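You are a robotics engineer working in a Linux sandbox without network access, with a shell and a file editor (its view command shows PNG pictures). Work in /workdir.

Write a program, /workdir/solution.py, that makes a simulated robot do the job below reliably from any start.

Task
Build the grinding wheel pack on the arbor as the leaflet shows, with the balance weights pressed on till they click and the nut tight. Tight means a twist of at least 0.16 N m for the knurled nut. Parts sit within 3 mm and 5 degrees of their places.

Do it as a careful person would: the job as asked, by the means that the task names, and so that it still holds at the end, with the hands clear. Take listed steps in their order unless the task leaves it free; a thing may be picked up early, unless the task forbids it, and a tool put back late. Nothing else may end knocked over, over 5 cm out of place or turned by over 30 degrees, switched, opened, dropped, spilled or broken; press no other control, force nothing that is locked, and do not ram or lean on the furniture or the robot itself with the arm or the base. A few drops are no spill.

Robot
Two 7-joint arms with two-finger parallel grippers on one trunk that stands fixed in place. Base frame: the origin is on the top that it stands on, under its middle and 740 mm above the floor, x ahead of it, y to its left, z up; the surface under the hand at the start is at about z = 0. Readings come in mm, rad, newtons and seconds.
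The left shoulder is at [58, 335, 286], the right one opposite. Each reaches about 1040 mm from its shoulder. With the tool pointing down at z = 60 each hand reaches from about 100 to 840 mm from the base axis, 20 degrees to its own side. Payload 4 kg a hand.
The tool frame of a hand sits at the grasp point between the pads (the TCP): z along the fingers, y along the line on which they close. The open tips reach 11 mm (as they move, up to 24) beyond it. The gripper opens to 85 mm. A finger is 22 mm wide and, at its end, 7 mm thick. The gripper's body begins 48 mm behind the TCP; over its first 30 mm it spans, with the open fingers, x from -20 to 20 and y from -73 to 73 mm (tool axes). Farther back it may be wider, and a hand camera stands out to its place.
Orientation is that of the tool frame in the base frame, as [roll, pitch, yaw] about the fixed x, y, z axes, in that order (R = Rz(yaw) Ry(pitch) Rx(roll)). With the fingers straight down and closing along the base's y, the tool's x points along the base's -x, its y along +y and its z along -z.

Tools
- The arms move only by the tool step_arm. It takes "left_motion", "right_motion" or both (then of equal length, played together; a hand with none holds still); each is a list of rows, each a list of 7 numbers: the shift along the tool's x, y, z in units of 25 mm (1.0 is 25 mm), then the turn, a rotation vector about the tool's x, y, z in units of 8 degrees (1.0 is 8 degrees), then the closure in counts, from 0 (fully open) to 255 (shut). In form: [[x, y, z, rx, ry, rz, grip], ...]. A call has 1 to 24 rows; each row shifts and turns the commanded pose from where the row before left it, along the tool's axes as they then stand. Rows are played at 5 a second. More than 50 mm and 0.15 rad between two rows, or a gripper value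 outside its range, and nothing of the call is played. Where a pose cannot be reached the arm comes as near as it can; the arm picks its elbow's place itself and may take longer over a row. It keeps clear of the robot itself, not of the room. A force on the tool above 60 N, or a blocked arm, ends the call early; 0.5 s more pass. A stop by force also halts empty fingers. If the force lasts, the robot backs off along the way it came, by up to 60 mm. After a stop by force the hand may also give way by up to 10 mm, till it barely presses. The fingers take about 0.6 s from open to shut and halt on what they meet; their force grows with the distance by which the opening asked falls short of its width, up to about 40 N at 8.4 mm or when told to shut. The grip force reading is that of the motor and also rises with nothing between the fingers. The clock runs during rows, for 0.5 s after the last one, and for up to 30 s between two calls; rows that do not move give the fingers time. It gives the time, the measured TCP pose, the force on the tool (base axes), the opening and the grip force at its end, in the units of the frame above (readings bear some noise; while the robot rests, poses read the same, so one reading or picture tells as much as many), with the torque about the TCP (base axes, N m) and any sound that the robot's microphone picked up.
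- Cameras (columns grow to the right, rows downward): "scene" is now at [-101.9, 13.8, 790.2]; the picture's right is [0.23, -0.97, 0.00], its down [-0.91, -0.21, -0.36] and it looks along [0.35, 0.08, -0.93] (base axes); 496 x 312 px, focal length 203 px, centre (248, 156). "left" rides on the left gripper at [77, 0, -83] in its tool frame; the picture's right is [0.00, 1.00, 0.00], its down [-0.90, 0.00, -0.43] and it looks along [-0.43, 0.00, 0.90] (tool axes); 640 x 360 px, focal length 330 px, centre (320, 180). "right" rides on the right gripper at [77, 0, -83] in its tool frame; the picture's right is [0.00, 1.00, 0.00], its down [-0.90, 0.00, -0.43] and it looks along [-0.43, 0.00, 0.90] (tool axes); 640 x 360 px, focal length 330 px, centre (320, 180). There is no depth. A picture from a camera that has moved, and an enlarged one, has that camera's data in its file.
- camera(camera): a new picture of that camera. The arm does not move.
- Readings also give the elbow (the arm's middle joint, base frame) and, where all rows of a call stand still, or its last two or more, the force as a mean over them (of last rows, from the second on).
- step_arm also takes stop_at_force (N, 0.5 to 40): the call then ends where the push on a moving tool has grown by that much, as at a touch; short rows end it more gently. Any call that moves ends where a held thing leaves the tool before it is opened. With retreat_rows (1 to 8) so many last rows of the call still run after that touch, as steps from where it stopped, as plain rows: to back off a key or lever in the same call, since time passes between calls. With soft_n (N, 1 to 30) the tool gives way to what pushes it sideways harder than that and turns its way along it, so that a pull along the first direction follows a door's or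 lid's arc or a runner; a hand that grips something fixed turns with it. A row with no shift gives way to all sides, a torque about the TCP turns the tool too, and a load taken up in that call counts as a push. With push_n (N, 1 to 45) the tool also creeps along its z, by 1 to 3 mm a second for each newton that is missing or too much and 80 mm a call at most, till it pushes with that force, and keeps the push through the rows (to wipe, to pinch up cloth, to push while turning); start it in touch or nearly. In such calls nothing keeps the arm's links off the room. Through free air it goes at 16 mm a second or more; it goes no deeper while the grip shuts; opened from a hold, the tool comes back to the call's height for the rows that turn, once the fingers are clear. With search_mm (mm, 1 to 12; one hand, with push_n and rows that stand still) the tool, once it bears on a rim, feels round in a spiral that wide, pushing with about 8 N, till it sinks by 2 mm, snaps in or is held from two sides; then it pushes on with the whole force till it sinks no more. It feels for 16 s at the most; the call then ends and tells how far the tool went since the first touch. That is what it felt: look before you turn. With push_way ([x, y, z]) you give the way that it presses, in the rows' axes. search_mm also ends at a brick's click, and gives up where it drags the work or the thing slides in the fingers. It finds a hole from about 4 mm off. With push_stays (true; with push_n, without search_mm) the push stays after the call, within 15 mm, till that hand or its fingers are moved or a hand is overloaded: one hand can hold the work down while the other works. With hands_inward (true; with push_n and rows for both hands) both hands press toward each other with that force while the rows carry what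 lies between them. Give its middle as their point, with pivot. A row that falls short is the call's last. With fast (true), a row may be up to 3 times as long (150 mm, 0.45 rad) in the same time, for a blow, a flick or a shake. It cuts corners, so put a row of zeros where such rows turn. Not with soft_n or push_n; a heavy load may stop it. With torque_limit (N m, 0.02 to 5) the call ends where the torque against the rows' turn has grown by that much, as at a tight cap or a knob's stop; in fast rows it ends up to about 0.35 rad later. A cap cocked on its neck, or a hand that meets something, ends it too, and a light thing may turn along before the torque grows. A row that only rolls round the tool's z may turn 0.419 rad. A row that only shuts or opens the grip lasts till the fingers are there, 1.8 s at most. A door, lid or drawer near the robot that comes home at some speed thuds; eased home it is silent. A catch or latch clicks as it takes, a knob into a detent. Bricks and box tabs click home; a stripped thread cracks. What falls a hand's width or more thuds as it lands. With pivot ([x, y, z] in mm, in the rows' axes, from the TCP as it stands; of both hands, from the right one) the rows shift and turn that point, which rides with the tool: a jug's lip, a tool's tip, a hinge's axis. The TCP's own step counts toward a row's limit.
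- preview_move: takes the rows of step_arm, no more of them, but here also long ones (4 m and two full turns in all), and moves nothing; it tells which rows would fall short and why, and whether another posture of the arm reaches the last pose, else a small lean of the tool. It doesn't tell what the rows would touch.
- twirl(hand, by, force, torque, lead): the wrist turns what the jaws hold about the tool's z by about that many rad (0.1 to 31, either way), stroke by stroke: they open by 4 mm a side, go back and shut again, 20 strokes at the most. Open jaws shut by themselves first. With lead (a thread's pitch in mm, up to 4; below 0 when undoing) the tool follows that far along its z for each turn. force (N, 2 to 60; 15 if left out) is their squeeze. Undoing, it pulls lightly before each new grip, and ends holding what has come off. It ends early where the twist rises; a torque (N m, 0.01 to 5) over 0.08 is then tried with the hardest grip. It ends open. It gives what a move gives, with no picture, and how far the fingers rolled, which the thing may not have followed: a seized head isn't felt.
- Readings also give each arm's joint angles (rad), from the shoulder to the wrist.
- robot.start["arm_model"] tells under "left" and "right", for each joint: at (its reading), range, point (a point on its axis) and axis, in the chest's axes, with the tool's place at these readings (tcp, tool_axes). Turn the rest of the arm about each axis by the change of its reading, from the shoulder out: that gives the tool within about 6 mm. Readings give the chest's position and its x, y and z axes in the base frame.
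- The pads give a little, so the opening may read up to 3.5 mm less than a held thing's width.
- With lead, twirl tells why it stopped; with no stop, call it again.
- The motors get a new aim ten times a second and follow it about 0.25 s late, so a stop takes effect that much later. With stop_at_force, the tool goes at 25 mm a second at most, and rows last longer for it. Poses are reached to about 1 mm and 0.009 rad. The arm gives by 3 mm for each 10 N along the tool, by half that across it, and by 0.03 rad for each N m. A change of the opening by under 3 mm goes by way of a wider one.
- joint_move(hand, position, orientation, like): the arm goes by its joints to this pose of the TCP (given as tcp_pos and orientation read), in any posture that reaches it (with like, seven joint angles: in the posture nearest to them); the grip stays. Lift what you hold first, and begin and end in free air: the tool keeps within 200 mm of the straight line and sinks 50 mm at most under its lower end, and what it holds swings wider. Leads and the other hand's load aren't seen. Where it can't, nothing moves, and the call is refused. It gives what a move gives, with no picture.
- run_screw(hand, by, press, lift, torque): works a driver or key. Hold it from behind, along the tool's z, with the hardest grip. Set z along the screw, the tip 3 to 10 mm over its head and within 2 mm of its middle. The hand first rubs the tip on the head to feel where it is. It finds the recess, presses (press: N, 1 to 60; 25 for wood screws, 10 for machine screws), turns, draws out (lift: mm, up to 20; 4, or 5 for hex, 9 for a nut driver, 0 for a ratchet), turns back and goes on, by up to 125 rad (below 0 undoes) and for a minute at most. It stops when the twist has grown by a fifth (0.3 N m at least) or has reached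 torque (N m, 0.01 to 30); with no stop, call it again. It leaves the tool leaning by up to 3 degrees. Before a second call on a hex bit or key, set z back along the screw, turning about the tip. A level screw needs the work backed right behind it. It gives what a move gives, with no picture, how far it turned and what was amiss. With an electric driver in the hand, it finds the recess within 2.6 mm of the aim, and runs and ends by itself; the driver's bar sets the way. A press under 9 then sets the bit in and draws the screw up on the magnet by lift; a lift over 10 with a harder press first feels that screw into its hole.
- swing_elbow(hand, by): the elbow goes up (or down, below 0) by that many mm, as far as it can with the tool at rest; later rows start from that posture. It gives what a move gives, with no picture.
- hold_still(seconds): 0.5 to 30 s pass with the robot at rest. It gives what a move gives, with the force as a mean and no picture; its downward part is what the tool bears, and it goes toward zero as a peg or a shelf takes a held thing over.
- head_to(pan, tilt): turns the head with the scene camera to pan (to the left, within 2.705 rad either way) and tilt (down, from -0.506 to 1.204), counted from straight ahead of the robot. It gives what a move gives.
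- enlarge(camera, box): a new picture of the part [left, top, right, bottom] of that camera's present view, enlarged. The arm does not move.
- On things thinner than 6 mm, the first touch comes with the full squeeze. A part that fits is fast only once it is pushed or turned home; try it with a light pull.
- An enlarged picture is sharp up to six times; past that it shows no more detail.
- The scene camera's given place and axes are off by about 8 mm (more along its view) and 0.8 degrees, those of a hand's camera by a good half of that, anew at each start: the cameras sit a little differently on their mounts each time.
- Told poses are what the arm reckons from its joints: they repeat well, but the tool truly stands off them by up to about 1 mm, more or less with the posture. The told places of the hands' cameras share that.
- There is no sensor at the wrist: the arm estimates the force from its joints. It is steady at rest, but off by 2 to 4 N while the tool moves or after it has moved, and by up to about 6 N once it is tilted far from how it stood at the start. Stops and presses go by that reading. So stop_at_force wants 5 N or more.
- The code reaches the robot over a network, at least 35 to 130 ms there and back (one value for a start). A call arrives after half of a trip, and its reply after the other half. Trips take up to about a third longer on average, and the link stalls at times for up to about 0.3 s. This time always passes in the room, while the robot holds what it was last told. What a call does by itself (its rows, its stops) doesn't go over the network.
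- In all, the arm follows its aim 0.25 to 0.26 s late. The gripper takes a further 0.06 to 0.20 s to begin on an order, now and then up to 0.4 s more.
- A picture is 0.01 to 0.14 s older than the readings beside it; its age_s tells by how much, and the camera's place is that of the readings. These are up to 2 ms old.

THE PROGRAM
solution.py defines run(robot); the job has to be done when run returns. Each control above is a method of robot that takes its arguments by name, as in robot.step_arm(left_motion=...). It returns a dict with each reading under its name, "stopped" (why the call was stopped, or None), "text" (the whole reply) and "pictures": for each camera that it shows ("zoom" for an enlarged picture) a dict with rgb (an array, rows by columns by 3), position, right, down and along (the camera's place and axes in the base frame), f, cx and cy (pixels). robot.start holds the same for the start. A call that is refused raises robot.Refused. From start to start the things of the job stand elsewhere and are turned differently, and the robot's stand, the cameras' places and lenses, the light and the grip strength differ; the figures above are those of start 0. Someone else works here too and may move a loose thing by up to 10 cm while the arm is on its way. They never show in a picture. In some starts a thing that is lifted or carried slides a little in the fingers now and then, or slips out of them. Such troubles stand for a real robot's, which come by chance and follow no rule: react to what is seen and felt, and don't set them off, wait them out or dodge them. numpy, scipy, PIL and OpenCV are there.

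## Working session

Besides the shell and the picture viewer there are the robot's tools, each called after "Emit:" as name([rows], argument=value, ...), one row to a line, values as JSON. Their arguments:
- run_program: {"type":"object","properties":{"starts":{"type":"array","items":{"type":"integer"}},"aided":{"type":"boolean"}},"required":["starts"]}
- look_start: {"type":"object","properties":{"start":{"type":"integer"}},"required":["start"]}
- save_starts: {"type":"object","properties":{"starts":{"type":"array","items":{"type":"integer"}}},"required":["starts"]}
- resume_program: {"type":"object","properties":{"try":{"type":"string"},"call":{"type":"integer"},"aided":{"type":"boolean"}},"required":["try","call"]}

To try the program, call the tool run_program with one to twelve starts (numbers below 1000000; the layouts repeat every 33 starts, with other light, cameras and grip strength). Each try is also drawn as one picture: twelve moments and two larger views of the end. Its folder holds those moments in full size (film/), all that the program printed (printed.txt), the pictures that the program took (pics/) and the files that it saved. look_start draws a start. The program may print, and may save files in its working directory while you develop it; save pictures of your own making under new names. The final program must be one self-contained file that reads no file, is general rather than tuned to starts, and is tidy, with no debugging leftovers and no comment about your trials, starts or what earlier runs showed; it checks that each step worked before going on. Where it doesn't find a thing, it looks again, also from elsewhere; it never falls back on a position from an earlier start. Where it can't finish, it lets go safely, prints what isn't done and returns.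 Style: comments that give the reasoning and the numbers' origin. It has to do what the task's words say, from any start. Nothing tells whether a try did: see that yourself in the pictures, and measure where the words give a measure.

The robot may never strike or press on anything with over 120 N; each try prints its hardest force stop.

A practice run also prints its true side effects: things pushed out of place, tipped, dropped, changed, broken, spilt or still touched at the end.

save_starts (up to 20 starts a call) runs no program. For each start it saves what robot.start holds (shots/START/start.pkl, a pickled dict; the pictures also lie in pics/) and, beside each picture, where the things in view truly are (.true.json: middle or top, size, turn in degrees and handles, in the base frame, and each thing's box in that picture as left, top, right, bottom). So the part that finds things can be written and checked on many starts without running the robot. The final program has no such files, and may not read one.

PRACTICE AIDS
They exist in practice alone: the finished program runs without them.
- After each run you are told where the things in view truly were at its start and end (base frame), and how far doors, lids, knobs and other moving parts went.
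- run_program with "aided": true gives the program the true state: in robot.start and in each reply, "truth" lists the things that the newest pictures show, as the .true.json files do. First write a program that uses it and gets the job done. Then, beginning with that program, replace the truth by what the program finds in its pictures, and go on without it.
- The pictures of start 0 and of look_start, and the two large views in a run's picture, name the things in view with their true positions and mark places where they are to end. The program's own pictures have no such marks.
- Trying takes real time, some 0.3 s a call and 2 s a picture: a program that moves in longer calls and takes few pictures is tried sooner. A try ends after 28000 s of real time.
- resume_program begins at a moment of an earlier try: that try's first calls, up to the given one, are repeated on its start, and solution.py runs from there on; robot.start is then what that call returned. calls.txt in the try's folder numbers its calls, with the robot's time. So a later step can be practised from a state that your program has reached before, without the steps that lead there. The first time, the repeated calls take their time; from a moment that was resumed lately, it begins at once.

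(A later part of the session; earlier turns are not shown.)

```bash
cd /workdir && sed -n 1,330p dev/p7_job.py
```

```text
# ---------------------------------------------------------------------------------------
# The job
# ---------------------------------------------------------------------------------------

PITCH = 1.75    # of an M12 thread
TIGHT = 0.16    # N m, from the task
PATIENCE = 2400.0   # s; four times what the job takes when nothing goes wrong


@dataclass
class Seat:
    """Where a part belongs: its foot from the arbor's foot, and where its way down begins."""
    kind: Kind
    offset: np.ndarray
    entry: float


@dataclass
class Choice:
    """A way to pick up a part; ready tells that the hand already stands before it."""
    cost: float
    hand: Hand
    load: Load
    heading: float
    joints: np.ndarray
    ready: bool


class Job:
    def __init__(self, robot):
        self.link = Link(robot)
        self.hands = left, right = [Hand(self.link, side) for side in SIDES]
        left.other, right.other = right, left
        self.world = World()
        self.table = {}                 # the table's colour in each camera
        self.head_error = np.zeros(3)   # what the head camera's places have to be shifted by
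        self.ghosts = []                # sightings that a close look did not bear out
        self.lost = {}                  # for each kind, where one was last missed

    # -- Moving about -------------------------------------------------------------------

    def travel(self, hand, joints):
        self.park(hand.other)
        hand.travel(Room(self.world, hand), joints)

    def park(self, hand):
        if not hand.parked:
            hand.travel(Room(self.world, hand, idle_joints=hand.other.joints), hand.home)

    # -- Looking ------------------------------------------------------------------------

    def is_real(self, thing, eye):
        """False for a drawing on the leaflet and for a sighting that has twice proved false."""
        doubts = sum(ghost.kind is thing.kind and ghost.overlaps(thing, 0) for ghost in self.ghosts)
        return doubts < 2 and self.world.leaflet_distance(np.linspace(thing.middle, eye, 150)).min() > 0

    def note(self, things, eye, doubt):
        """Enters what a camera at eye has found; a surer sighting replaces a less sure one."""
        world, known = self.world, list(self.world.loose)
        for thing in things:
            sight = np.linspace(thing.at + thing.top * UP, eye, 150)
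            from_axis = np.linalg.norm((sight - world.arbor)[:, :2], axis=1)
            on_pack = from_axis[0] < 45 or (world.built and from_axis[sight[:, 2] < world.stack_top + 20].min() < 25)
            # Seen from the side, a part's foot may pass for its top, and one steel part for another.
            off = doubt + thing.top * np.linalg.norm((thing.at - eye)[:2]) / eye[2]
            twins = [other for other in known if other.kind is thing.kind and other.apart(thing) < other.doubt + off + 4]
            mistaken = world.missing(thing.kind) <= 0 and any(
                other.overlaps(thing, -3) for other in known if other not in twins)
            thing.doubt = min(off, UNSURE)
            if self.is_real(thing, eye) and not (on_pack or mistaken) and all(t.doubt > thing.doubt for t in twins):
                world.loose = [other for other in world.loose if other not in twins] + [thing]

    def close_look(self, hand, guess, reach, least):
        """The part of the guess's kind that rests within reach of it, however it lies, or None."""
        supports = []
        for reach in (reach, 4.0):      # the second picture is enlarged round what the first has found
            view = hand.view_of(guess, reach)
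            guess, found = find_pose(view, guess, reach)
            supports.append(found.support)
            if found.support < least - 0.1 or not has_colour(view, guess, self.table[hand.side]):
                return None
        return guess if max(supports) > least and guess.floor > -1 else None

    def seek_fallen(self, hand, plan, kind):
        """Looks closely at each place of the plan where a part may have come down."""
        world, table, (eye, axes) = self.world, self.table[hand.side], hand.camera_pose
        centre = plan.view.slide(eye + axes[:, 2], 0.0)
        size = 4 * kind.radius * max(kind.radius, kind.height / 2)
        patches = [(place * (1, 1, 0), kind.radius + 4) for area, place in odd_patches(plan, table, world.hulls())
                   if 0.15 * size < area < 3 * size]
        # On the pack, the plate or another part it makes no patch of its own.
        perches = [(world.arbor + world.stack_top * UP, 27)]
        perches += [(world.arbor + about(2, world.front) @ screw * (0.8, 0.8, 1), 27) for screw in SCREWS]
        perches += [(t.middle * (1, 1, 0) + t.top * UP, t.reach) for t in world.loose if t.kind.radius > kind.radius]
        known = [world.arbor + offset + kind.height / 2 * UP for piece, offset in world.pack() if piece is kind]
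        perches = [perch for perch in perches if np.linalg.norm((perch[0] - centre)[:2]) < 170]
        # The less there is to vouch for a place, the better the fit has to be.
        for group, least in ((patches, kind.support + 0.1), (perches, kind.support + 0.2)):
            for spot, reach in sorted(group, key=lambda entry: np.linalg.norm(entry[0] - centre))[:8]:
                guess = Thing(kind, spot, doubt=3.0)
                if world.missing(kind) <= 0 or not self.is_real(guess, eye):
                    continue
                thing = self.close_look(hand, guess, reach, least)
                others = known + [other.middle for other in world.loose if other.kind is kind]
                if thing and self.is_real(thing, eye) and all(
                        rod_distance(other, eye, 2 * thing.middle - eye) > 9 for other in others):
                    world.loose.append(thing)

    def scan(self, hand=None, wanted=None):
        """Maps the table in enlarged tiles, from a hand's camera or the head's."""
        world, camera = self.world, hand.side if hand else "scene"
        pose = hand.camera_pose if hand else ()
        wide = View.of(self.link.picture(camera), *pose)
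        if camera not in self.table:
            self.table[camera] = table_colour(wide)
        table, middle, half = self.table[camera], (520, 0), (560, 720)
        rough = Plan([wide], middle, half, 0.0, 20.0)
        n = 3 if hand else 5        # either way about one pixel to the millimetre
        size = wide.size / n
        boxes = np.unique(wide.project(rough.points[is_table(rough.log, table) & rough.seen]) // size, axis=0)
        tiles = [View.of(self.link.enlarged(camera, wide, box * size - 2, (box + 1) * size + 2), *pose)
                 for box in boxes]
        plan = Plan(tiles or [wide], middle, half, 10.0, 1.0)
        if world.arbor is None:
            world.arbor, world.front = find_plate(plan, table) or (None, 0.0)
        if world.arbor is not None and world.leaflet is None:
            world.leaflet = find_leaflet(wide, table, world.arbor)
        if world.leaflet is not None:
            # The plate's lettered side is the one that faces away from the leaflet.
            world.front += np.pi * (np.cos(world.front - world.leaflet[2]) > 0)
            parts = find_parts(plan, table)
            for thing in parts if hand is None else ():
                thing.at += self.head_error
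            self.note(parts, wide.eye, 6.0 if hand else UNSURE)
            if hand and wanted:
                self.seek_fallen(hand, plan, wanted)

    def survey(self):
        """Parks the arms out of the view, then finds arbor, leaflet and parts."""
        world = self.world
        for hand in self.hands:
            if not hand.parked:
                hand.move(hand.tcp + 75 * UP)   # well over the leaflet, or as high as the arm reaches
                hand.follow([hand.home])
        for hand in self.hands:
            picture = self.link.picture(hand.side)
            if hand.mount.support < 0.8:        # the fingers may stand out better against this ground
                hand.mount = better_fit(hand.mount, fit_mount(picture, hand.gap))
            self.table[hand.side] = table_colour(View.of(picture, *hand.camera_pose))
        for pan, hand in ((0.0, None), (0.0, self.hands[0]), (0.0, self.hands[1]), (0.5, None), (-0.5, None)):
            if world.leaflet is None:
                self.link("head_to", pan=pan, tilt=1.02)
                self.scan(hand)
        if world.leaflet is None:
            world.arbor = None      # what passed for the plate may have been something else
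            raise Trouble("the arbor and its leaflet were not found")
        # The hand cameras are measured in, the head's is not: the arbor ties its map to theirs.
        fits = [hand.measure(world.pack(), world.arbor, np.eye(3), [20, 20, 1, 0.003, 0.003, 0.03], 40)
                for hand in self.hands]
        fits = [found for found in fits if found.support > 0.5]
        if fits:
            self.head_error = (np.mean([found.at for found in fits], 0) - world.arbor) * (1, 1, 0)
            world.arbor, world.doubt = world.arbor + self.head_error, 6.0
            world.front += np.mean([np.arctan2(found.axes[1, 0], found.axes[0, 0]) for found in fits])
            world.leaflet = tuple(world.leaflet + self.head_error)
            for thing in world.loose:
                thing.at += self.head_error

    def hover(self, spot, turned=0.0):
        """Takes a hand's camera to 380 mm from a spot; gives that hand, or None if neither gets there."""
        best = (np.inf, None, None)
        for hand, tilt in product(self.hands, (25 * DEG, 50 * DEG)):
            axes = tool_axes(HEADINGS, tilt)
            tcp = spot - axes @ (CAMERA_EYE + 380 * CAMERA_AXES[:, 2])
            options = rate(Room(self.world, hand), hand, HEADINGS, np.stack([tcp, tcp]), axes, 85.0)
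            options.cost += tilt + 2 * hand.parked + 3 * np.cos(HEADINGS - turned)
            best = min(best, (options.cost.min(), hand, options.best()[1]), key=lambda entry: entry[0])
        if best[1]:
            self.travel(best[1], best[2])
        return best[1]

    def look_at(self, spot, wanted, turned=0.0):
        if hand := self.hover(spot, turned):
            self.scan(hand, wanted)

    def find(self, kind):
        """The known loose parts of a kind; if there is none, looks from ever more places."""
        def from_parked(hand):
            for arm in self.hands:
                self.park(arm)
            self.scan(hand, kind)

        arbor, quarters = self.world.arbor, np.arange(4) * 90 * DEG
        looks = [partial(self.look_at, self.lost[kind], kind, turned) for turned in quarters[::2] if kind in self.lost]
        looks += [partial(from_parked, hand) for hand in (*self.hands, None)]
        looks += [partial(self.look_at, arbor + 120 * level(heading), kind, heading) for heading in quarters]
        looks += [partial(self.look_at, np.array([x, y, 0.0]), kind) for x in (150, 750) for y in (-480, -160, 160, 480)]
        # A sighting that was dismissed may have been real after all, so the first looks are repeated.
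        for look in [lambda: None, *looks, self.ghosts.clear, *looks[:5]]:
            look()
            if self.link.state["time_s"] > PATIENCE:
                raise GiveUp(f"the search for the {kind.name} takes too long")
            things = [thing for thing in self.world.loose if thing.kind is kind]
            if things:      # one that is on the pack, or half turned over, comes first
                return [thing for thing in things if thing.marked or thing.floor > COLLAR_Z - 5] or things
        raise GiveUp(f"no {kind.name} is to be seen")

    def inspect(self, hand, thing):
        """Looks at a part and its neighbours from near by; gives the part as now known, or None."""
        world, table, wide = self.world, self.table[hand.side], hand.view()
        world.loose.remove(thing)
        self.note(find_parts(Plan([wide], thing.middle, 150, 10.0, 1.0), table), wide.eye, 3.0)
        # The end of a lying part passes for the top of one that stands up to its height away.
        reach = max(thing.doubt, thing.kind.height) + 4
        better = self.close_look(hand, replace(thing, doubt=SURE), reach, thing.kind.support)
        if better is None:
            self.ghosts.append(thing)
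            self.lost[thing.kind] = thing.middle * (1, 1, 0)
            return None
        doubles = [other for other in world.loose if other.doubt > SURE and abs(other.floor - better.floor) < 5
                   and (other.overlaps(better, -3) or (other.kind is thing.kind and other.apart(better) < reach))]
        world.loose = [other for other in world.loose if other not in doubles] + [better]
        return better

    def review(self, things):
        """No grasp seems free, but the map may be wrong: makes sure of one of the parts or a neighbour."""
        unsure = [other for other in things + self.world.loose
                  if other.doubt > SURE and any(other.apart(thing) < 120 for thing in things)]
        hand = unsure and self.hover(unsure[0].middle)
        if not hand:
            raise GiveUp(f"no hand can get at the {things[0].kind.name}")
        self.inspect(hand, unsure[0])

    def measure_load(self, hand):
        """Measures how the part sits in the fingers now; it may have slid or turned."""
        load, kind = hand.load, hand.load.thing.kind
        found, give = Fit(hand.foot, hand.axes @ load.axes, 0.0), [3, 1, 2, 0.01, 0.08, 0.1 if kind.pins else STILL]
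        for _ in range(3):      # one that has slid far is caught up with in steps
            if found.support < 0.65:
                found = better_fit(found, hand.measure(load.thing.pieces(), found.at, found.axes, give, 7))
        if found.support < kind.support:
            raise Trouble(f"the {kind.name} does not sit in the fingers as it should")
        # The line of sight is measured well, the distance along it only by the part's size, to
        # some 18 mm / radius.  So the old distance stands unless the part has visibly shifted.
        sight, shift = unit(hand.foot - hand.camera_pose[0]), found.at - hand.foot
        if np.linalg.norm(np.cross(shift, sight)) < 1.2 and abs(shift @ sight) < 18 / kind.radius:
            found.at -= sight * (shift @ sight)
        load.at, load.axes = (found.at - hand.tcp) @ hand.axes, hand.axes.T @ found.axes

    def measure_pack(self, hand):
        """The pack's pose as this hand sees it now, which shares the errors of its own place."""
        world = self.world
        screens = [(hand.load.thing.kind, hand.foot - world.arbor)] if hand.load else []
        found = hand.measure(world.pack(), world.arbor, np.eye(3),
                             [world.doubt + 2, world.doubt + 2, 1, 0.003, 0.003, 0.03], world.doubt + 4, screens)
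        if found.support < 0.3:     # the fingers may hide half of it
            raise Trouble("the pack does not look as it should")
        world.arbor, world.doubt = found.at * (1, 1, 0), 0.0
        return found

    # -- Choosing hand and grasp --------------------------------------------------------

    def way_up(self, thing, axes):
        """The way to and from a part, per mm of height: straight up, but along the fingers near the pack."""
        under = thing.floor < COLLAR_Z - 5 and np.linalg.norm((thing.middle - self.world.arbor)[:2]) < 50 + thing.reach
        return axes[..., 2] / np.minimum(axes[..., 2:, 2], -0.5) if under else UP

    def table_options(self, hand, load, place, headings, tcp, axes):
        """Picking up or setting down: from a view of the place, over it, then down."""
        over = tcp + 25 * self.way_up(place, axes)
        return rate(Room(self.world, hand, place.floor, but=load.thing), hand, headings,
                    np.stack([over - 60 * axes[..., 2], over, tcp]), axes, load.opening)

    def seat_options(self, hand, load, seat, headings=HEADINGS):
        """Seating: from a view of the seat past the part, over the seat, then down."""
        foot = self.world.arbor + seat.offset
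        aside = foot * (1, 1, 0) + (TIP_Z + 14) * UP - (load.gap / 2 + 26) * level(headings)
        feet = np.stack(np.broadcast_arrays(aside, foot * (1, 1, 0) + seat.entry * UP, foot))
        return rate(Room(self.world, hand, foot[2], but=load.thing), hand, headings,
                    *load.upright(feet, headings), load.opening)

    def choices(self, thing, seat, grasps=onward_grasps):
        """The best way for each hand and grasp to pick up a part and, if it is to, to seat it."""
        for hand, (load, extra) in product(self.hands, grasps(thing)):
            tcp, axes, raised = load.picks(HEADINGS)
            slant = abs(axes[:, 2, 1])      # the fingers have to close within 12 degrees of level
            fits = (raised < 5) & (slant < 0.21) & (axes[:, 2, 2] < -0.45)
            if not fits.any():
                continue
            picks = self.table_options(hand, load, thing, HEADINGS, tcp, axes)
            cost = np.where(fits, picks.cost + raised + 20 * slant + extra, np.inf)
            if load.rest is None and cost.min() < np.inf:
                seating = self.seat_options(hand, load, seat).cost
                if thing.kind.pins:
                    # Its pins have to end at set headings, so pick and seating go in pairs.
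                    shift = round((self.world.front - thing.spin) / HEADINGS[1])
                    cost += np.tile(np.roll(seating, -shift).reshape(3, -1).min(0), 3)
                else:
                    cost += seating.min()
            ready = ((axes * hand.axes).sum((1, 2)) > 2.95) & (
                np.linalg.norm(tcp + 25 * self.way_up(thing, axes) - 60 * axes[..., 2] - hand.tcp, axis=1) < 45)
            cost += 1.0 * (hand.parked and not hand.other.parked) - 5.0 * ready
            if cost.min() < np.inf:
                i = cost.argmin()
                yield Choice(cost[i], hand, load, HEADINGS[i], picks.joints[i], ready[i])

    def choose(self, things, seat):
        for grasps in (onward_grasps, shifting_grasps):
            choices = [choice for thing in things for choice in self.choices(thing, seat, grasps)]
            if choices:
                return min(choices, key=lambda choice: choice.cost)
        return None

    def rests(self, hand):
        """(part, posture) for free places round the arbor where this hand can set its load down."""
        load, thing = hand.load, hand.load.thing
        spots = np.vstack([self.world.arbor + radius * level(HEADINGS) for radius in (130, 170)])
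        spots = spots[Room(self.world, hand).distance(spots) > thing.kind.radius + 45]
        for spot in sorted(spots, key=lambda spot: np.linalg.norm(spot - hand.tcp)):
            places = [thing.laid(spot, load.rest or 0.0, heading) for heading in HEADINGS]
            poses = load.poses(np.array([p.at for p in places]), np.array([p.axes for p in places]))
            options = self.table_options(hand, load, places[0], HEADINGS, *poses)
            yield from ((places[i], options.joints[i]) for i in options.cost.argsort()[:6] if options.cost[i] < 15)

    # -- Handling -----------------------------------------------------------------------

    def pick(self, hand, load, heading):
        """From the view of the part to holding it well up."""
```

```bash
cd /workdir && sed -n 331,620p dev/p7_job.py; cat dev/p9_debug.py
```

```text
        world, thing = self.world, load.thing
        tcp, axes, _ = load.picks(heading)
        way, tilt = self.way_up(thing, axes), 0.03 if thing.lean else 0.002
        hand.go(tcp + (thing.top - thing.floor + 14) * way, axes)
        for _ in range(3):
            blocked = hand.move(tcp, axes, stop_at_force=8) and hand.tcp[2] > tcp[2] + 2
            # A last look, as the part may be moved while the hand is on its way.
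            now, found = fit_thing(hand.view_of(thing, 6), thing, [6, 6, thing.kind.radius / 30, tilt, tilt, 0.05], 6)
            if found.support < thing.kind.support or blocked:
                hand.move(hand.tcp + 40 * way)
                raise Trouble(f"the {thing.kind.name} is not between the fingers")
            thing.at, thing.axes = now.at - now.floor * (now.floor < 3) * UP, now.axes
            tcp, axes, _ = load.picks(heading)
            if np.linalg.norm((tcp - hand.tcp)[:2]) < 2.0:
                break
        hand.open_to(load.gap - 9)      # 8.4 mm short of the width gives the full grip
        if abs(hand.gap - load.gap + 1) > 2.8:
            raise Trouble(f"the fingers did not close on the {thing.kind.name}")
        hand.load = load
        load.at = (thing.at - hand.tcp) @ hand.axes
        thing.spin = thing.spin_in(hand.axes @ load.axes)
        world.loose.remove(thing)
        hand.go(hand.tcp + (70 if thing.floor < COLLAR_Z - 5 else TIP_Z + 35 - thing.floor) * way)
        if load.rest is None:
            self.measure_load(hand)

    def let_go(self, hand, height):
        """Opens the fingers and lifts their tips to that height."""
        load, foot = hand.load, hand.foot
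        hand.load = None
        hand.open_to(load.opening)
        hand.go(hand.tcp + (height - foot[2]) * UP)

    def set_down(self, hand, seat=None):
        """Lays the held part on a free place, if it may be one from where it can go on to the seat."""
        load = hand.load
        good = (rest for rest in islice(self.rests(hand), 60)
                if seat is None or any(choice.cost < 25 for choice in self.choices(settle(rest[0]), seat)))
        place, joints = next(chain(good, self.rests(hand)), (None, None))
        if place is None:
            raise GiveUp(f"there is no place to set the {load.thing.kind.name} down")
        self.travel(hand, joints)
        if abs(load.axes[1, 2]) < 0.5:
            with suppress(Trouble):     # the grasp as it was made is then the best guess
                self.measure_load(hand)
        hand.go(*load.poses(place.at + 25 * UP, place.axes))
        hand.move(hand.tcp - 35 * UP, step=2.5, stop_at_force=7)
        place.at[:2] = hand.foot[:2]
        self.world.loose.append(settle(place))
        self.let_go(hand, place.at[2] + 70)

    def fetch(self, seat):
        """Gets a part for the seat into a hand that can seat it."""
        inspected = None
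        for _ in range(16):
            holder = next((hand for hand in self.hands if hand.load), None)
            if holder and holder.load.rest is None:
                return holder
            if holder:
                self.set_down(holder, seat)
                continue
            things = self.find(seat.kind)
            choice = self.choose(things, seat)
            if choice is None:
                self.review(things)
                continue
            hand, load = choice.hand, choice.load
            if choice.ready and load.thing is inspected:
                self.pick(hand, load, choice.heading)
            else:
                if abs(choice.joints - hand.joints).max() > 0.02:
                    self.travel(hand, choice.joints)
                hand.open_to(load.opening)
                inspected = self.inspect(hand, load.thing)
        raise Trouble(f"the {seat.kind.name} could not be picked up")

    def line_up(self, hand, seat):
        """Brings the held part over its seat; gives the seat's place as this hand sees it."""
        load = hand.load
        # The leaflet's view from above has one of the flange's pins toward the plate's lettered side.
        headings = self.world.front - load.thing.spin + THIRDS if seat.kind.pins else HEADINGS
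        options = self.seat_options(hand, load, seat, headings)
        load.attempts += 1
        if options.cost.min() == np.inf or load.attempts > 3:
            load.rest = 0.0
            raise Trouble(f"the {seat.kind.name} can't be seated as it is held")
        heading, joints = options.best()
        self.travel(hand, joints)
        self.measure_load(hand)
        pack = self.measure_pack(hand)
        over = pack.at + pack.axes @ (seat.offset * (1, 1, 0) + 120 * UP)
        over[2] = seat.entry
        hand.go(*load.upright(over * (1, 1, 0) + (TIP_Z + 8) * UP, heading))
        for _ in range(4):
            self.measure_load(hand)
            lean = np.linalg.norm((hand.axes @ load.axes)[:2, 2])
            if np.linalg.norm((hand.foot - over)[:2]) < 0.7 and lean < 1.2 * DEG:
                break
            hand.go(*load.upright(over, heading))
        return over * (1, 1, 0) + seat.offset[2] * UP, heading

    # -- The leaflet's steps ------------------------------------------------------------

    def lower(self, hand, foot, force, step=20.0):
        """Lowers the held part till it meets something; tells how far over foot that was."""
        # The arm gives 3 mm for each 10 N, so the aim has to lie that much and more below.
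        hand.move(hand.tcp + (foot[2] - 2 - 0.4 * force - hand.foot[2]) * UP, step=step, stop_at_force=force)
        return hand.foot[2] - foot[2]

    def put_disc(self):
        world = self.world
        kind = STACK[len(world.built)]
        seat = Seat(kind, world.stack_top * UP, TIP_Z + 5)
        hand = self.fetch(seat)
        thing = hand.load.thing
        foot, heading = self.line_up(hand, seat)
        # A brush against the shaft can pass for the seat, so a stop too high gets a firmer try.
        if all(self.lower(hand, foot, force) > 2.5 for force in (10, 15)):
            raise Trouble(f"the {kind.name} stopped short of its place")
        self.let_go(hand, TIP_Z + 30)
        found = hand.measure([(kind, np.zeros(3))], foot, np.eye(3), [1, 1, 3, 0.03, 0.03, STILL], 4,
                             [(ARBOR, -seat.offset)])
        if found.support < kind.support or np.linalg.norm(found.at - foot) > 4:
            self.lost[kind] = world.arbor
            raise Trouble(f"the {kind.name} does not lie in its place")
        world.built.append(kind)
        if kind is BLUE:
            world.pin_angle = heading + thing.spin

    def press_on(self, hand, foot):
        """Presses the held weight onto its pin till it clicks; the catch resists with 6 to 8 N."""
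        clicks, opening = self.link.clicks, hand.load.opening
        for force in (7, 10):
            if self.link.clicks == clicks:
                self.lower(hand, foot, force, step=1.2)
        if self.link.clicks == clicks:
            with suppress(Trouble):
                self.measure_load(hand)
            if hand.foot[2] - foot[2] > PIN.height - 2.5:
                raise Trouble("the balance weight missed its pin")
        hand.load = None
        hand.open_to(opening)
        if self.link.clicks == clicks:
            # A weak grip slides before the catch takes, so the shut fingertips press on its top.
            hand.go(hand.tcp + 20 * UP)
            hand.open_to(0)
            for force in (14, 20):
                if self.link.clicks == clicks:
                    hand.move(hand.tcp - 18 * UP, step=1.5, stop_at_force=force)
        hand.go(hand.tcp + 40 * UP)

    def put_weight(self):
        world = self.world
        seat = Seat(WEIGHT, world.pin(world.weights), world.stack_top + PIN.height + 5)
        hand = self.fetch(seat)
        foot, _ = self.line_up(hand, seat)
        clicks = self.link.clicks
        try:
            self.press_on(hand, foot)
        finally:    # one that has clicked counts, come what may: to pull at it would lift the flange
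            world.weights += self.link.clicks > clicks
        if self.link.clicks == clicks:
            # Its ends look alike, but the catch takes only one: it has to be turned over.
            world.loose.append(Thing(WEIGHT, foot, SURE, marked=True).flipped())
            raise Trouble("the balance weight did not click")

    def put_nut(self):
        """Stands the nut on the thread's tip; the fingers stay round it."""
        world = self.world
        seat = Seat(NUT, world.stack_top * UP, TIP_Z + 5)
        hand = self.fetch(seat)
        foot, _ = self.line_up(hand, seat)
        self.lower(hand, foot, 6, step=1.5)
        if hand.foot[2] > TIP_Z + 1:
            raise Trouble("the knurled nut did not take the thread's tip")
        world.nut_z, hand.load = hand.foot[2], None

    def reach_nut(self):
        """Measures the nut on its thread and has a hand's fingers round it; gives that hand."""
        world = self.world
        grasp = Load.planned(Thing(NUT, world.arbor), 0.0)
        foot = world.arbor + world.nut_z * UP
        hand = min(self.hands, key=lambda hand: np.linalg.norm(hand.tcp - foot))
        if np.linalg.norm(hand.tcp + hand.axes @ grasp.at - foot) > 10:
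            seat = Seat(NUT, world.nut_z * UP, TIP_Z + NUT.height)
            options = {hand: self.seat_options(hand, grasp, seat) for hand in self.hands}
            hand = min(self.hands, key=lambda hand: options[hand].cost.min())
            heading, joints = options[hand].best()
            self.travel(hand, joints)
            hand.open_to(grasp.opening)
            hand.go(hand.tcp + 20 * UP)
            hand.go(*grasp.upright(foot + 25 * UP, heading))
        found = hand.measure([(NUT, np.zeros(3))], foot, np.eye(3), [2, 2, 3, 0.02, 0.02, STILL], 7)
        if found.support < NUT.support:
            world.nut_z, self.lost[NUT] = None, world.arbor
            raise Trouble("the knurled nut is not on the thread")
        world.nut_z = found.at[2]
        tcp = found.at - hand.axes @ grasp.at
        if np.linalg.norm(tcp - hand.tcp) > 2.5:
            hand.move(tcp, stop_at_force=8)
        return hand

    def tighten(self):
        world = self.world
        hand = self.reach_nut()
        for _ in range(8):
            turns = (world.nut_z - world.stack_top) / PITCH + 1
            met = hand.twirl(min(31.0, 2 * np.pi * turns), 0.75 * TIGHT, lead=PITCH)
            hand = self.reach_nut()
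            if met and world.nut_z < world.stack_top + 3:
                break
        else:
            raise Trouble("the knurled nut does not run down")
        # The aim is half as much again as the task's twist.  A weak grip slips short of that;
        # brisk turns then add some, and twirl's own gauge tells whether it is enough.
        if not hand.twirl(0.6, 1.5 * TIGHT):
            sixth = np.tile([0, 0, 0, 0, 0, 20 / 8], (3, 1))
            for _ in range(2):
                hand.open_to(2 * NUT.radius + SPARE_GAP)
                hand.rows(-sixth)
                hand.open_to(0)
                hand.rows(sixth, torque_limit=3 * TIGHT)
            if not hand.twirl(0.3, TIGHT + 0.01):
                raise Trouble("the knurled nut does not come tight")
        world.tight = True
        hand.open_to(2 * NUT.radius + SPARE_GAP)
        hand.go(hand.tcp + 60 * UP)

    def back_off(self):
        """After trouble: empty fingers open a little, and any low hand rises straight up."""
        for hand in self.hands if self.world.leaflet else ():
            if hand.load is None and hand.gap < 60 and not hand.parked:
                hand.open_to(hand.gap + SPARE_GAP)
            near_arbor = np.linalg.norm((hand.tcp - self.world.arbor)[:2]) < 90
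            rise = (TIP_Z + 65 if near_arbor else 100) - hand.tcp[2]
            if rise > 0:
                hand.move(hand.tcp + rise * UP, step=10.0)

    def steps_left(self):
        """The leaflet's steps that are still to do, as (what, method)."""
        world = self.world
        return ([("find the arbor and the parts", self.survey)] * (world.leaflet is None)
                + [(f"put on the {kind.name}", self.put_disc) for kind in STACK[len(world.built):]]
                + [("press on a balance weight", self.put_weight)] * (3 - world.weights)
                + [("put on the knurled nut", self.put_nut)] * (world.nut_z is None)
                + [("tighten the knurled nut", self.tighten)] * (not world.tight))

    def build(self):
        troubles, trouble = Counter(), None
        while steps := self.steps_left():
            what, step = steps[0]
            try:
                if trouble:
                    self.back_off()
                else:
                    print(f"Next: {what}.")
                if isinstance(trouble, Slipped):    # it may now lie in the way, so it is looked for at once
                    self.lost[trouble.kind] = trouble.spot
                    self.look_at(trouble.spot, trouble.kind)
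                step()
                trouble = None
            except (Trouble, ValueError) as caught:     # numpy's way to say that a picture shows nothing to fit
                trouble = caught
                print(f"Trouble: {trouble}.")
                troubles[len(steps)] += 1
                if troubles[len(steps)] > 9:
                    raise GiveUp(trouble) from None

    def withdraw(self):
        """Lays down what is still held and takes the hands clear, as far as that can be done."""
        for attempt, hand in product(range(2), self.hands):
            with suppress(Trouble, GiveUp):
                self.back_off()
                if hand.load:
                    self.set_down(hand)
                self.park(hand)


def run(robot):
    job = Job(robot)
    try:
        job.build()
    except GiveUp as reason:
        print(f"Giving up: {reason}.")
    if job.world.leaflet is not None:
        job.withdraw()
    left = [what for what, _ in job.steps_left()]
    print(f"Not done: {'; '.join(left)}." if left else "Done: the pack is built and its nut is tight.")


# ---- development only ----
import pickle as _pk
from PIL import Image as _Im
np.set_printoptions(precision=2, suppress=True, linewidth=200)
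import builtins as _b
_log = open('log.txt', 'w')
def print(*a):
    _b.print(*a, file=_log, flush=True)
    if str(a[0]).startswith(('Trouble', 'Giving', 'Not done', 'Done', '!')): _b.print(*(str(x)[:110] for x in a))
_fit0, _call0, _n, _quiet = fit, Link.__call__, [0], [0]
def _show(view, points, text, **more):
    _n[0] += 1
    im = view.rgb.astype(np.uint8).copy()
    for u, v in view.project(points) - .5:
        if abs(u) < 1e4 and abs(v) < 1e4: cv2.circle(im, (int(u * 16), int(v * 16)), 6, (255, 0, 255), -1, cv2.LINE_AA, 4)
    cv2.putText(im, f"{_n[0]} {text}", (5, 22), 0, .7, (255, 255, 0), 2)
    _Im.fromarray(im).save(f"fit{_n[0]:03d}.jpg", quality=88)
    _pk.dump(dict(rgb=view.rgb.astype(np.uint8), eye=view.eye, axes=view.axes, f=view.f, centre=view.centre, **more), open(f"fit{_n[0]:03d}.pkl", "wb"))
def fit(view, model, at, axes, give, reach):
    f = _fit0(view, model, at, axes, give, reach)
    if np.any(view.eye) and not _quiet[0]:
        _show(view, f.at + model((view.eye - f.at) @ f.axes)[0] @ f.axes.T, f"{f.support:.2f}", at=at, rot=axes, give=give, reach=reach)
        print(f"   fit{_n[0]:03d} sup {f.support:.2f} at {f.at} moved {f.at - at} turned {Rotation.from_matrix(axes.T @ f.axes).as_rotvec() / DEG}")
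    return f
def _say(t): return f"{t.kind.name}{'*' * t.marked} mid {t.middle} floor {t.floor:.1f} lean {t.lean / DEG:.0f} head {heading_of(t.axes[:, 2]) / DEG:.0f} spin {t.spin / DEG:.0f}"
_pose0 = find_pose
def find_pose(view, guess, reach):
    _quiet[0] = 1
    t, f = _pose0(view, guess, reach)
    _quiet[0] = 0
    _show(view, t.at + outline(t.pieces(), (view.eye - t.at) @ t.axes)[0] @ t.axes.T, f"{f.support:.2f} lean {t.lean / DEG:.0f}",
          kind=guess.kind.name, at=guess.at, rot=guess.axes, reach=reach)
    print(f"   pose{_n[0]:03d} sup {f.support:.2f} n {f.length:.0f} {_say(t)} from {guess.middle} reach {reach:.0f}")
    return t, f
def _call(self, tool, **a):
    try: r = _call0(self, tool, **a)
    except Declined as e:
        print('   REFUSED', tool, str(e)[:200], a.get('hand'), np.array(a.get('position', 0)), np.array(a.get('like', 0))); raise
    _n.append(0)
    h = a.get('hand') or ('left' if 'left_motion' in a else 'right' if 'right_motion' in a else None)
    if h:
        known = ('left', 'right', 'chest', 'head', 'pict', 'truth', 'text', 'time')
        opts = {k: v for k, v in a.items() if k not in ('hand', 'left_motion', 'right_motion', 'position', 'orientation', 'like')}
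        print(f"  #{len(_n) - 1} {r['time_s']} {tool} {h[0]} {opts or ''} {r[h + '_tcp_pos']} F{r[h + '_contact_force']} T{r[h + '_wrist_torque'][2]} gap {r[h + '_finger_gap']}/{r[h + '_grasp_force']}",
              {k: str(v).replace('stopped in row', 'row').replace('the force on the tool changed by as much as was asked', 'force').split('; the comm')[0][:150] for k, v in r.items() if not k.startswith(known + ('stopped in', 'stopped (')) and v} or '',
              f"dq {abs(np.array(r[h + '_joint angles']) - a['like']).max():.2f}" if 'like' in a else '')
    return r
Link.__call__ = _call

_scan0 = Job.scan
def _scan(self, hand=None, wanted=None):
    _scan0(self, hand, wanted)
    print('   scan', hand and hand.side, self.world.arbor, [(t.kind.name[:9], *np.round(t.middle[:2]).astype(int).tolist(), round(float(t.doubt))) for t in self.world.loose])
Job.scan = _scan
_choose0 = Job.choose
def _choose(self, things, seat):
    c = _choose0(self, things, seat)
    if c is None: print('   no plan', [(_say(t), t.doubt) for t in self.world.loose]); return c
    print('   plan', c.hand.side, _say(c.load.thing), 'tilt %.0f' % (np.arctan2(c.load.axes[2, 0], -c.load.axes[2, 2]) / DEG), 'cost %.1f' % c.cost, 'phi %.0f' % (c.heading / DEG), 'rest', c.load.rest and round(c.load.rest / DEG), 'gap', c.load.gap, c.load.spare, 'ready' * int(c.ready))
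    return c
Job.choose = _choose
_hc0 = has_colour
def has_colour(view, thing, table):
    ok = _hc0(view, thing, table)
    if not ok: print('   wrong colour')
    _pk.dump((table, thing.at, thing.axes, ok), open(f"col{_n[0]:03d}.pkl", "wb"))
    return ok
_survey0 = Job.survey
def _survey(self):
    _survey0(self)
    print('   world', self.world.arbor, 'front %.1f' % (self.world.front / DEG), 'leaflet', np.array(self.world.leaflet), 'mounts', [round(h.mount.support, 2) for h in self.hands])
Job.survey = _survey
```

Emit:
run_program(starts=[54,47,33,34,35,36,37,38,39,41,42,43])

```text
start 54: the program ran to its end; ended at 583 s after 299 calls; force stops 0; side effects: none; picture: runs/034_start54/film.png
truly, at the start (base frame, mm): back flange middle [475.0, 169.0, 5.0], turned 35.0 degrees; abrasive wheel middle [329.0, 35.0, 7.0], turned 101.0 degrees; spacer ring middle [750.0, -108.0, 5.0], turned 121.0 degrees; abrasive wheel middle [713.0, 82.0, 7.0], turned 135.0 degrees; spacer ring middle [615.0, 116.0, 5.0], turned 89.0 degrees; abrasive wheel middle [711.0, 197.0, 7.0], turned 9.0 degrees; balance flange middle [344.0, -69.0, 9.0], turned -5.0 degrees; balance weight middle [477.0, -51.0, 7.0], turned -11.0 degrees; balance weight middle [423.0, 91.0, 7.0], turned -135.0 degrees; knurled nut middle [873.0, 137.0, 15.0], turned 45.0 degrees; leaflet middle [494.0, -283.0, 133.0], turned 171.0 degrees
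truly, at the end (base frame, mm): back flange middle [520.0, 20.0, 47.0], turned 37.0 degrees; abrasive wheel middle [520.0, 20.0, 58.0], turned -4.0 degrees; abrasive wheel middle [520.0, 20.0, 80.0], turned 120.0 degrees; abrasive wheel middle [520.0, 20.0, 102.0], turned 9.0 degrees; balance flange middle [520.0, 20.0, 117.0], turned -61.0 degrees; balance weight middle [500.0, 9.0, 125.0], turned -71.0 degrees; balance weight middle [520.0, 43.0, 125.0], turned -16.0 degrees; balance weight middle [540.0, 8.0, 125.0], turned 164.0 degrees; knurled nut middle [520.0, 20.0, 134.0], turned 38.0 degrees
Done: the pack is built and its nut is tight.

start 47: the program ran to its end; ended at 550 s after 299 calls; force stops 0; side effects: none; picture: runs/034_start47/film.png
truly, at the start (base frame, mm): back flange middle [135.0, 48.0, 5.0], turned 117.0 degrees; abrasive wheel middle [348.0, -148.0, 7.0], turned -37.0 degrees; spacer ring middle [170.0, -55.0, 5.0], turned 14.0 degrees; abrasive wheel middle [39.0, 124.0, 7.0], turned -100.0 degrees; spacer ring middle [141.0, -131.0, 5.0], turned -141.0 degrees; abrasive wheel middle [263.0, 144.0, 7.0], turned 28.0 degrees; balance flange middle [177.0, -352.0, 9.0], turned -55.0 degrees; knurled nut middle [305.0, -26.0, 15.0], turned 124.0 degrees; leaflet middle [538.0, -259.0, 133.0], turned -87.0 degrees
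truly, at the end (base frame, mm): abrasive wheel middle [230.0, -180.0, 58.0], turned -68.0 degrees; abrasive wheel middle [230.0, -180.0, 80.0], turned -145.0 degrees; abrasive wheel middle [230.0, -180.0, 102.0], turned 72.0 degrees; balance flange middle [230.0, -180.0, 117.0], turned 31.0 degrees; balance weight middle [241.0, -160.0, 125.0], turned -81.0 degrees; balance weight middle [241.0, -200.0, 125.0], turned -98.0 degrees; balance weight middle [207.0, -181.0, 125.0], turned 176.0 degrees; knurled nut middle [230.0, -180.0, 134.0], turned 129.0 degrees
Done: the pack is built and its nut is tight.

start 33: the program ran to its end; ended at 506 s after 295 calls; force stops 0; side effects: none; picture: runs/034_start33/film.png
truly, at the start (base frame, mm): back flange middle [197.0, 364.0, 5.0], turned -98.0 degrees; abrasive wheel middle [227.0, -240.0, 7.0], turned -45.0 degrees; spacer ring middle [300.0, 132.0, 5.0], turned 167.0 degrees; abrasive wheel middle [374.0, -151.0, 7.0], turned 75.0 degrees; spacer ring middle [335.0, -284.0, 5.0], turned -167.0 degrees; abrasive wheel middle [252.0, 37.0, 7.0], turned 21.0 degrees; balance flange middle [126.0, -67.0, 9.0], turned 22.0 degrees; balance weight middle [379.0, -24.0, 7.0], turned 85.0 degrees; balance weight middle [340.0, -360.0, 7.0], turned -86.0 degrees; knurled nut middle [334.0, 207.0, 15.0], turned -123.0 degrees; leaflet middle [579.0, -46.0, 133.0], turned -87.0 degrees
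truly, at the end (base frame, mm): abrasive wheel middle [280.0, -80.0, 58.0], turned -60.0 degrees; abrasive wheel middle [280.0, -80.0, 80.0], turned 76.0 degrees; abrasive wheel middle [280.0, -80.0, 102.0], turned -8.0 degrees; balance flange middle [280.0, -80.0, 117.0], turned -88.0 degrees; balance weight middle [291.0, -60.0, 125.0], turned 55.0 degrees; balance weight middle [257.0, -81.0, 125.0], turned 150.0 degrees; balance weight middle [292.0, -99.0, 125.0], turned -70.0 degrees; knurled nut middle [280.0, -80.0, 134.0], turned -72.0 degrees
Done: the pack is built and its nut is tight.

start 34: the program ran to its end; ended at 550 s after 311 calls; force stops 0; side effects: none; picture: runs/034_start34/film.png
truly, at the start (base frame, mm): back flange middle [738.0, 24.0, 5.0], turned -150.0 degrees; abrasive wheel middle [512.0, -49.0, 7.0], turned -48.0 degrees; spacer ring middle [542.0, 107.0, 5.0], turned 17.0 degrees; abrasive wheel middle [836.0, -62.0, 7.0], turned 23.0 degrees; spacer ring middle [409.0, -100.0, 5.0], turned 103.0 degrees; abrasive wheel middle [726.0, -70.0, 7.0], turned 146.0 degrees; balance flange middle [334.0, -154.0, 9.0], turned -70.0 degrees; balance weight middle [485.0, 41.0, 7.0], turned 156.0 degrees; balance weight middle [346.0, -77.0, 7.0], turned 94.0 degrees; balance weight middle [510.0, -124.0, 7.0], turned -101.0 degrees; knurled nut middle [731.0, 113.0, 15.0], turned -15.0 degrees; leaflet middle [651.0, -280.0, 133.0], turned -177.0 degrees
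truly, at the end (base frame, mm): abrasive wheel middle [620.0, 20.0, 58.0], turned -79.0 degrees; abrasive wheel middle [620.0, 20.0, 80.0], turned 38.0 degrees; abrasive wheel middle [620.0, 20.0, 102.0], turned 161.0 degrees; balance flange middle [620.0, 20.0, 117.0], turned 58.0 degrees; balance weight middle [600.0, 9.0, 125.0], turned 140.0 degrees; balance weight middle [621.0, 42.0, 125.0], turned 64.0 degrees; balance weight middle [639.0, 8.0, 125.0], turned -88.0 degrees; knurled nut middle [620.0, 20.0, 134.0], turned 54.0 degrees
Done: the pack is built and its nut is tight.

start 35: the program ran to its end; ended at 547 s after 302 calls; force stops 0; side effects: none; picture: runs/034_start35/film.png
truly, at the start (base frame, mm): back flange middle [360.0, -63.0, 5.0], turned 118.0 degrees; abrasive wheel middle [464.0, -198.0, 7.0], turned -56.0 degrees; spacer ring middle [326.0, 9.0, 5.0], turned -97.0 degrees; abrasive wheel middle [200.0, -191.0, 7.0], turned -128.0 degrees; spacer ring middle [475.0, 109.0, 5.0], turned 104.0 degrees; abrasive wheel middle [244.0, -60.0, 7.0], turned 36.0 degrees; balance flange middle [801.0, -123.0, 9.0], turned -57.0 degrees; balance weight middle [399.0, 101.0, 7.0], turned 157.0 degrees; balance weight middle [577.0, 35.0, 7.0], turned 68.0 degrees; balance weight middle [669.0, 131.0, 7.0], turned 87.0 degrees; knurled nut middle [292.0, -200.0, 15.0], turned -152.0 degrees; leaflet middle [485.0, 280.0, 133.0], turned -3.0 degrees
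truly, at the end (base frame, mm): abrasive wheel middle [480.0, -20.0, 58.0], turned -40.0 degrees; abrasive wheel middle [480.0, -20.0, 80.0], turned -68.0 degrees; abrasive wheel middle [480.0, -20.0, 102.0], turned 97.0 degrees; balance flange middle [480.0, -20.0, 117.0], turned -119.0 degrees; balance weight middle [500.0, -8.0, 125.0], turned 143.0 degrees; balance weight middle [480.0, -43.0, 125.0], turned 83.0 degrees; balance weight middle [460.0, -9.0, 125.0], turned 28.0 degrees; knurled nut middle [480.0, -20.0, 134.0], turned -147.0 degrees
Trouble: the spacer ring is not between the fingers.
Done: the pack is built and its nut is tight.

start 36: the program ran to its end; ended at 597 s after 347 calls; force stops 0; side effects: none; picture: runs/034_start36/film.png
truly, at the start (base frame, mm): back flange middle [604.0, -166.0, 5.0], turned 14.0 degrees; abrasive wheel middle [570.0, 92.0, 7.0], turned -65.0 degrees; spacer ring middle [433.0, -202.0, 5.0], turned -34.0 degrees; abrasive wheel middle [111.0, 35.0, 7.0], turned -47.0 degrees; spacer ring middle [613.0, -248.0, 5.0], turned 174.0 degrees; abrasive wheel middle [373.0, 86.0, 7.0], turned -114.0 degrees; balance flange middle [681.0, 6.0, 9.0], turned 116.0 degrees; balance weight middle [370.0, -62.0, 7.0], turned 170.0 degrees; balance weight middle [309.0, -128.0, 7.0], turned -116.0 degrees; balance weight middle [635.0, 102.0, 7.0], turned 120.0 degrees; knurled nut middle [265.0, -17.0, 15.0], turned -103.0 degrees; leaflet middle [536.0, 262.0, 133.0], turned -4.0 degrees
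truly, at the end (base frame, mm): abrasive wheel middle [480.0, -20.0, 58.0], turned -110.0 degrees; abrasive wheel middle [480.0, -20.0, 80.0], turned 103.0 degrees; abrasive wheel middle [480.0, -20.0, 102.0], turned -84.0 degrees; balance flange middle [480.0, -20.0, 117.0], turned 120.0 degrees; balance weight middle [480.0, -43.0, 125.0], turned 96.0 degrees; balance weight middle [500.0, -8.0, 125.0], turned -42.0 degrees; balance weight middle [460.0, -8.0, 125.0], turned 61.0 degrees; knurled nut middle [480.0, -20.0, 134.0], turned -35.0 degrees
Trouble: the back flange slipped out of the fingers.
Trouble: the back flange slipped out of the fingers.
Trouble: the back flange is not between the fingers.
Done: the pack is built and its nut is tight.

start 37: the program ran to its end; ended at 550 s after 310 calls; force stops 0; side effects: none; picture: runs/034_start37/film.png
truly, at the start (base frame, mm): back flange middle [212.0, 35.0, 5.0], turned -122.0 degrees; abrasive wheel middle [131.0, -163.0, 7.0], turned -123.0 degrees; spacer ring middle [238.0, 139.0, 5.0], turned -67.0 degrees; abrasive wheel middle [269.0, 302.0, 7.0], turned -113.0 degrees; spacer ring middle [356.0, -182.0, 5.0], turned -84.0 degrees; abrasive wheel middle [382.0, -65.0, 7.0], turned 172.0 degrees; balance flange middle [258.0, -321.0, 9.0], turned 30.0 degrees; balance weight middle [296.0, 63.0, 7.0], turned -120.0 degrees; balance weight middle [266.0, -210.0, 7.0], turned 156.0 degrees; balance weight middle [380.0, -131.0, 7.0], turned 154.0 degrees; knurled nut middle [165.0, 250.0, 15.0], turned -74.0 degrees; leaflet middle [539.0, -39.0, 133.0], turned -93.0 degrees
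truly, at the end (base frame, mm): abrasive wheel middle [280.0, -80.0, 58.0], turned -108.0 degrees; abrasive wheel middle [280.0, -80.0, 80.0], turned -98.0 degrees; abrasive wheel middle [280.0, -80.0, 102.0], turned 156.0 degrees; balance flange middle [280.0, -80.0, 117.0], turned 29.0 degrees; balance weight middle [292.0, -61.0, 125.0], turned -120.0 degrees; balance weight middle [257.0, -80.0, 125.0], turned 126.0 degrees; balance weight middle [291.0, -100.0, 125.0], turned -161.0 degrees; knurled nut middle [280.0, -80.0, 134.0], turned -51.0 degrees
Done: the pack is built and its nut is tight.

start 38: the program ran to its end; ended at 557 s after 308 calls; force stops 0; side effects: none; picture: runs/034_start38/film.png
truly, at the start (base frame, mm): back flange middle [357.0, -186.0, 5.0], turned -162.0 degrees; abrasive wheel middle [398.0, -361.0, 7.0], turned -169.0 degrees; spacer ring middle [249.0, -138.0, 5.0], turned -131.0 degrees; abrasive wheel middle [277.0, 104.0, 7.0], turned 68.0 degrees; spacer ring middle [164.0, -374.0, 5.0], turned 60.0 degrees; abrasive wheel middle [251.0, -10.0, 7.0], turned 81.0 degrees; balance flange middle [392.0, -524.0, 9.0], turned -8.0 degrees; knurled nut middle [387.0, -15.0, 15.0], turned -118.0 degrees; leaflet middle [572.0, -251.0, 133.0], turned -87.0 degrees
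truly, at the end (base frame, mm): abrasive wheel middle [280.0, -280.0, 58.0], turned 175.0 degrees; abrasive wheel middle [280.0, -280.0, 80.0], turned 128.0 degrees; abrasive wheel middle [280.0, -280.0, 102.0], turned 141.0 degrees; balance flange middle [280.0, -280.0, 117.0], turned -90.0 degrees; balance weight middle [291.0, -260.0, 125.0], turned -14.0 degrees; balance weight middle [292.0, -299.0, 125.0], turned 7.0 degrees; balance weight middle [257.0, -280.0, 125.0], turned -166.0 degrees; knurled nut middle [280.0, -280.0, 134.0], turned -126.0 degrees
Done: the pack is built and its nut is tight.

start 39: the program ran to its end; ended at 567 s after 331 calls; force stops 0; side effects: none; picture: runs/034_start39/film.png
truly, at the start (base frame, mm): back flange middle [273.0, -64.0, 5.0], turned -171.0 degrees; abrasive wheel middle [371.0, -81.0, 7.0], turned 107.0 degrees; spacer ring middle [260.0, 10.0, 5.0], turned 134.0 degrees; abrasive wheel middle [393.0, 93.0, 7.0], turned 72.0 degrees; spacer ring middle [594.0, 48.0, 5.0], turned 84.0 degrees; abrasive wheel middle [136.0, -2.0, 7.0], turned 84.0 degrees; balance flange middle [582.0, -134.0, 9.0], turned 173.0 degrees; balance weight middle [663.0, -79.0, 7.0], turned -124.0 degrees; balance weight middle [503.0, -115.0, 7.0], turned 6.0 degrees; balance weight middle [721.0, 94.0, 7.0], turned -95.0 degrees; knurled nut middle [280.0, 92.0, 15.0], turned -72.0 degrees; leaflet middle [424.0, 273.0, 133.0], turned 9.0 degrees
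truly, at the end (base frame, mm): abrasive wheel middle [480.0, -20.0, 58.0], turned 107.0 degrees; abrasive wheel middle [480.0, -20.0, 80.0], turned 69.0 degrees; abrasive wheel middle [480.0, -20.0, 102.0], turned -125.0 degrees; balance flange middle [480.0, -19.0, 117.0], turned 121.0 degrees; balance weight middle [460.0, -9.0, 125.0], turned -123.0 degrees; balance weight middle [480.0, -42.0, 125.0], turned -99.0 degrees; balance weight middle [499.0, -8.0, 125.0], turned -50.0 degrees; knurled nut middle [480.0, -20.0, 134.0], turned -22.0 degrees
Trouble: the pink wheel slipped out of the fingers.
Done: the pack is built and its nut is tight.

start 41: the program ran to its end; ended at 539 s after 313 calls; force stops 0; side effects: none; picture: runs/034_start41/film.png
truly, at the start (base frame, mm): back flange middle [288.0, -62.0, 5.0], turned 119.0 degrees; abrasive wheel middle [435.0, -114.0, 7.0], turned -115.0 degrees; spacer ring middle [273.0, 90.0, 5.0], turned 156.0 degrees; abrasive wheel middle [161.0, 19.0, 7.0], turned -82.0 degrees; spacer ring middle [705.0, -50.0, 5.0], turned -180.0 degrees; abrasive wheel middle [236.0, -203.0, 7.0], turned 23.0 degrees; balance flange middle [546.0, -187.0, 9.0], turned -13.0 degrees; balance weight middle [568.0, -79.0, 7.0], turned -113.0 degrees; balance weight middle [490.0, 90.0, 7.0], turned -35.0 degrees; balance weight middle [369.0, -17.0, 7.0], turned 125.0 degrees; knurled nut middle [304.0, 22.0, 15.0], turned 85.0 degrees; leaflet middle [532.0, 255.0, 133.0], turned -4.0 degrees
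truly, at the end (base frame, mm): back flange middle [480.0, -20.0, 47.0], turned 73.0 degrees; abrasive wheel middle [480.0, -19.0, 58.0], turned -145.0 degrees; spacer ring middle [480.0, -20.0, 91.0], turned 96.0 degrees; abrasive wheel middle [480.0, -20.0, 80.0], turned 173.0 degrees; spacer ring middle [480.0, -20.0, 69.0], turned -135.0 degrees; abrasive wheel middle [480.0, -20.0, 102.0], turned -68.0 degrees; balance flange middle [480.0, -20.0, 117.0], turned -3.0 degrees; balance weight middle [479.0, -43.0, 125.0], turned -97.0 degrees; balance weight middle [500.0, -10.0, 125.0], turned 7.0 degrees; balance weight middle [461.0, -8.0, 125.0], turned 5.0 degrees; knurled nut middle [480.0, -20.0, 134.0], turned 77.0 degrees
Done: the pack is built and its nut is tight.

start 42: the program ran to its end; ended at 571 s after 356 calls; force stops 0; side effects: none; picture: runs/034_start42/film.png
truly, at the start (base frame, mm): back flange middle [134.0, -266.0, 5.0], turned -174.0 degrees; abrasive wheel middle [270.0, -18.0, 7.0], turned -42.0 degrees; spacer ring middle [183.0, 2.0, 5.0], turned 25.0 degrees; abrasive wheel middle [383.0, -102.0, 7.0], turned -52.0 degrees; spacer ring middle [178.0, -92.0, 5.0], turned -178.0 degrees; abrasive wheel middle [90.0, -62.0, 7.0], turned -173.0 degrees; balance flange middle [409.0, -199.0, 9.0], turned 177.0 degrees; knurled nut middle [261.0, 109.0, 15.0], turned 22.0 degrees; leaflet middle [572.0, -45.0, 133.0], turned -88.0 degrees
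truly, at the end (base frame, mm): abrasive wheel middle [280.0, -130.0, 58.0], turned -27.0 degrees; abrasive wheel middle [280.0, -130.0, 80.0], turned -23.0 degrees; abrasive wheel middle [280.0, -130.0, 102.0], turned -83.0 degrees; balance flange middle [280.0, -130.0, 117.0], turned 149.0 degrees; balance weight middle [291.0, -150.0, 125.0], turned -151.0 degrees; balance weight middle [292.0, -110.0, 125.0], turned 118.0 degrees; balance weight middle [257.0, -130.0, 125.0], turned -56.0 degrees; knurled nut middle [280.0, -130.0, 134.0], turned 15.0 degrees
Trouble: the green wheel is not between the fingers.
Trouble: the cream wheel slipped out of the fingers.
Trouble: the balance flange does not sit in the fingers as it should.
Trouble: the balance flange slipped out of the fingers.
Done: the pack is built and its nut is tight.

start 43: the program ran to its end; ended at 535 s after 291 calls; force stops 0; side effects: none; picture: runs/034_start43/film.png
truly, at the start (base frame, mm): back flange middle [703.0, -39.0, 5.0], turned -121.0 degrees; abrasive wheel middle [746.0, -187.0, 7.0], turned -116.0 degrees; spacer ring middle [207.0, -32.0, 5.0], turned -161.0 degrees; abrasive wheel middle [558.0, -206.0, 7.0], turned 41.0 degrees; spacer ring middle [751.0, 56.0, 5.0], turned 10.0 degrees; abrasive wheel middle [442.0, -255.0, 7.0], turned 17.0 degrees; balance flange middle [955.0, -1.0, 9.0], turned 90.0 degrees; balance weight middle [401.0, 80.0, 7.0], turned -66.0 degrees; balance weight middle [476.0, 30.0, 7.0], turned 55.0 degrees; balance weight middle [493.0, 117.0, 7.0], turned 106.0 degrees; knurled nut middle [459.0, -43.0, 15.0], turned -118.0 degrees; leaflet middle [566.0, 285.0, 133.0], turned 11.0 degrees
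truly, at the end (base frame, mm): back flange middle [580.0, -20.0, 47.0], turned 179.0 degrees; abrasive wheel middle [580.0, -20.0, 58.0], turned -101.0 degrees; abrasive wheel middle [580.0, -20.0, 80.0], turned 101.0 degrees; abrasive wheel middle [580.0, -20.0, 102.0], turned -27.0 degrees; balance flange middle [580.0, -20.0, 117.0], turned 121.0 degrees; balance weight middle [599.0, -8.0, 125.0], turned -82.0 degrees; balance weight middle [580.0, -43.0, 125.0], turned -170.0 degrees; balance weight middle [560.0, -9.0, 125.0], turned 31.0 degrees; knurled nut middle [580.0, -20.0, 134.0], turned -143.0 degrees
Done: the pack is built and its nut is tight.
```

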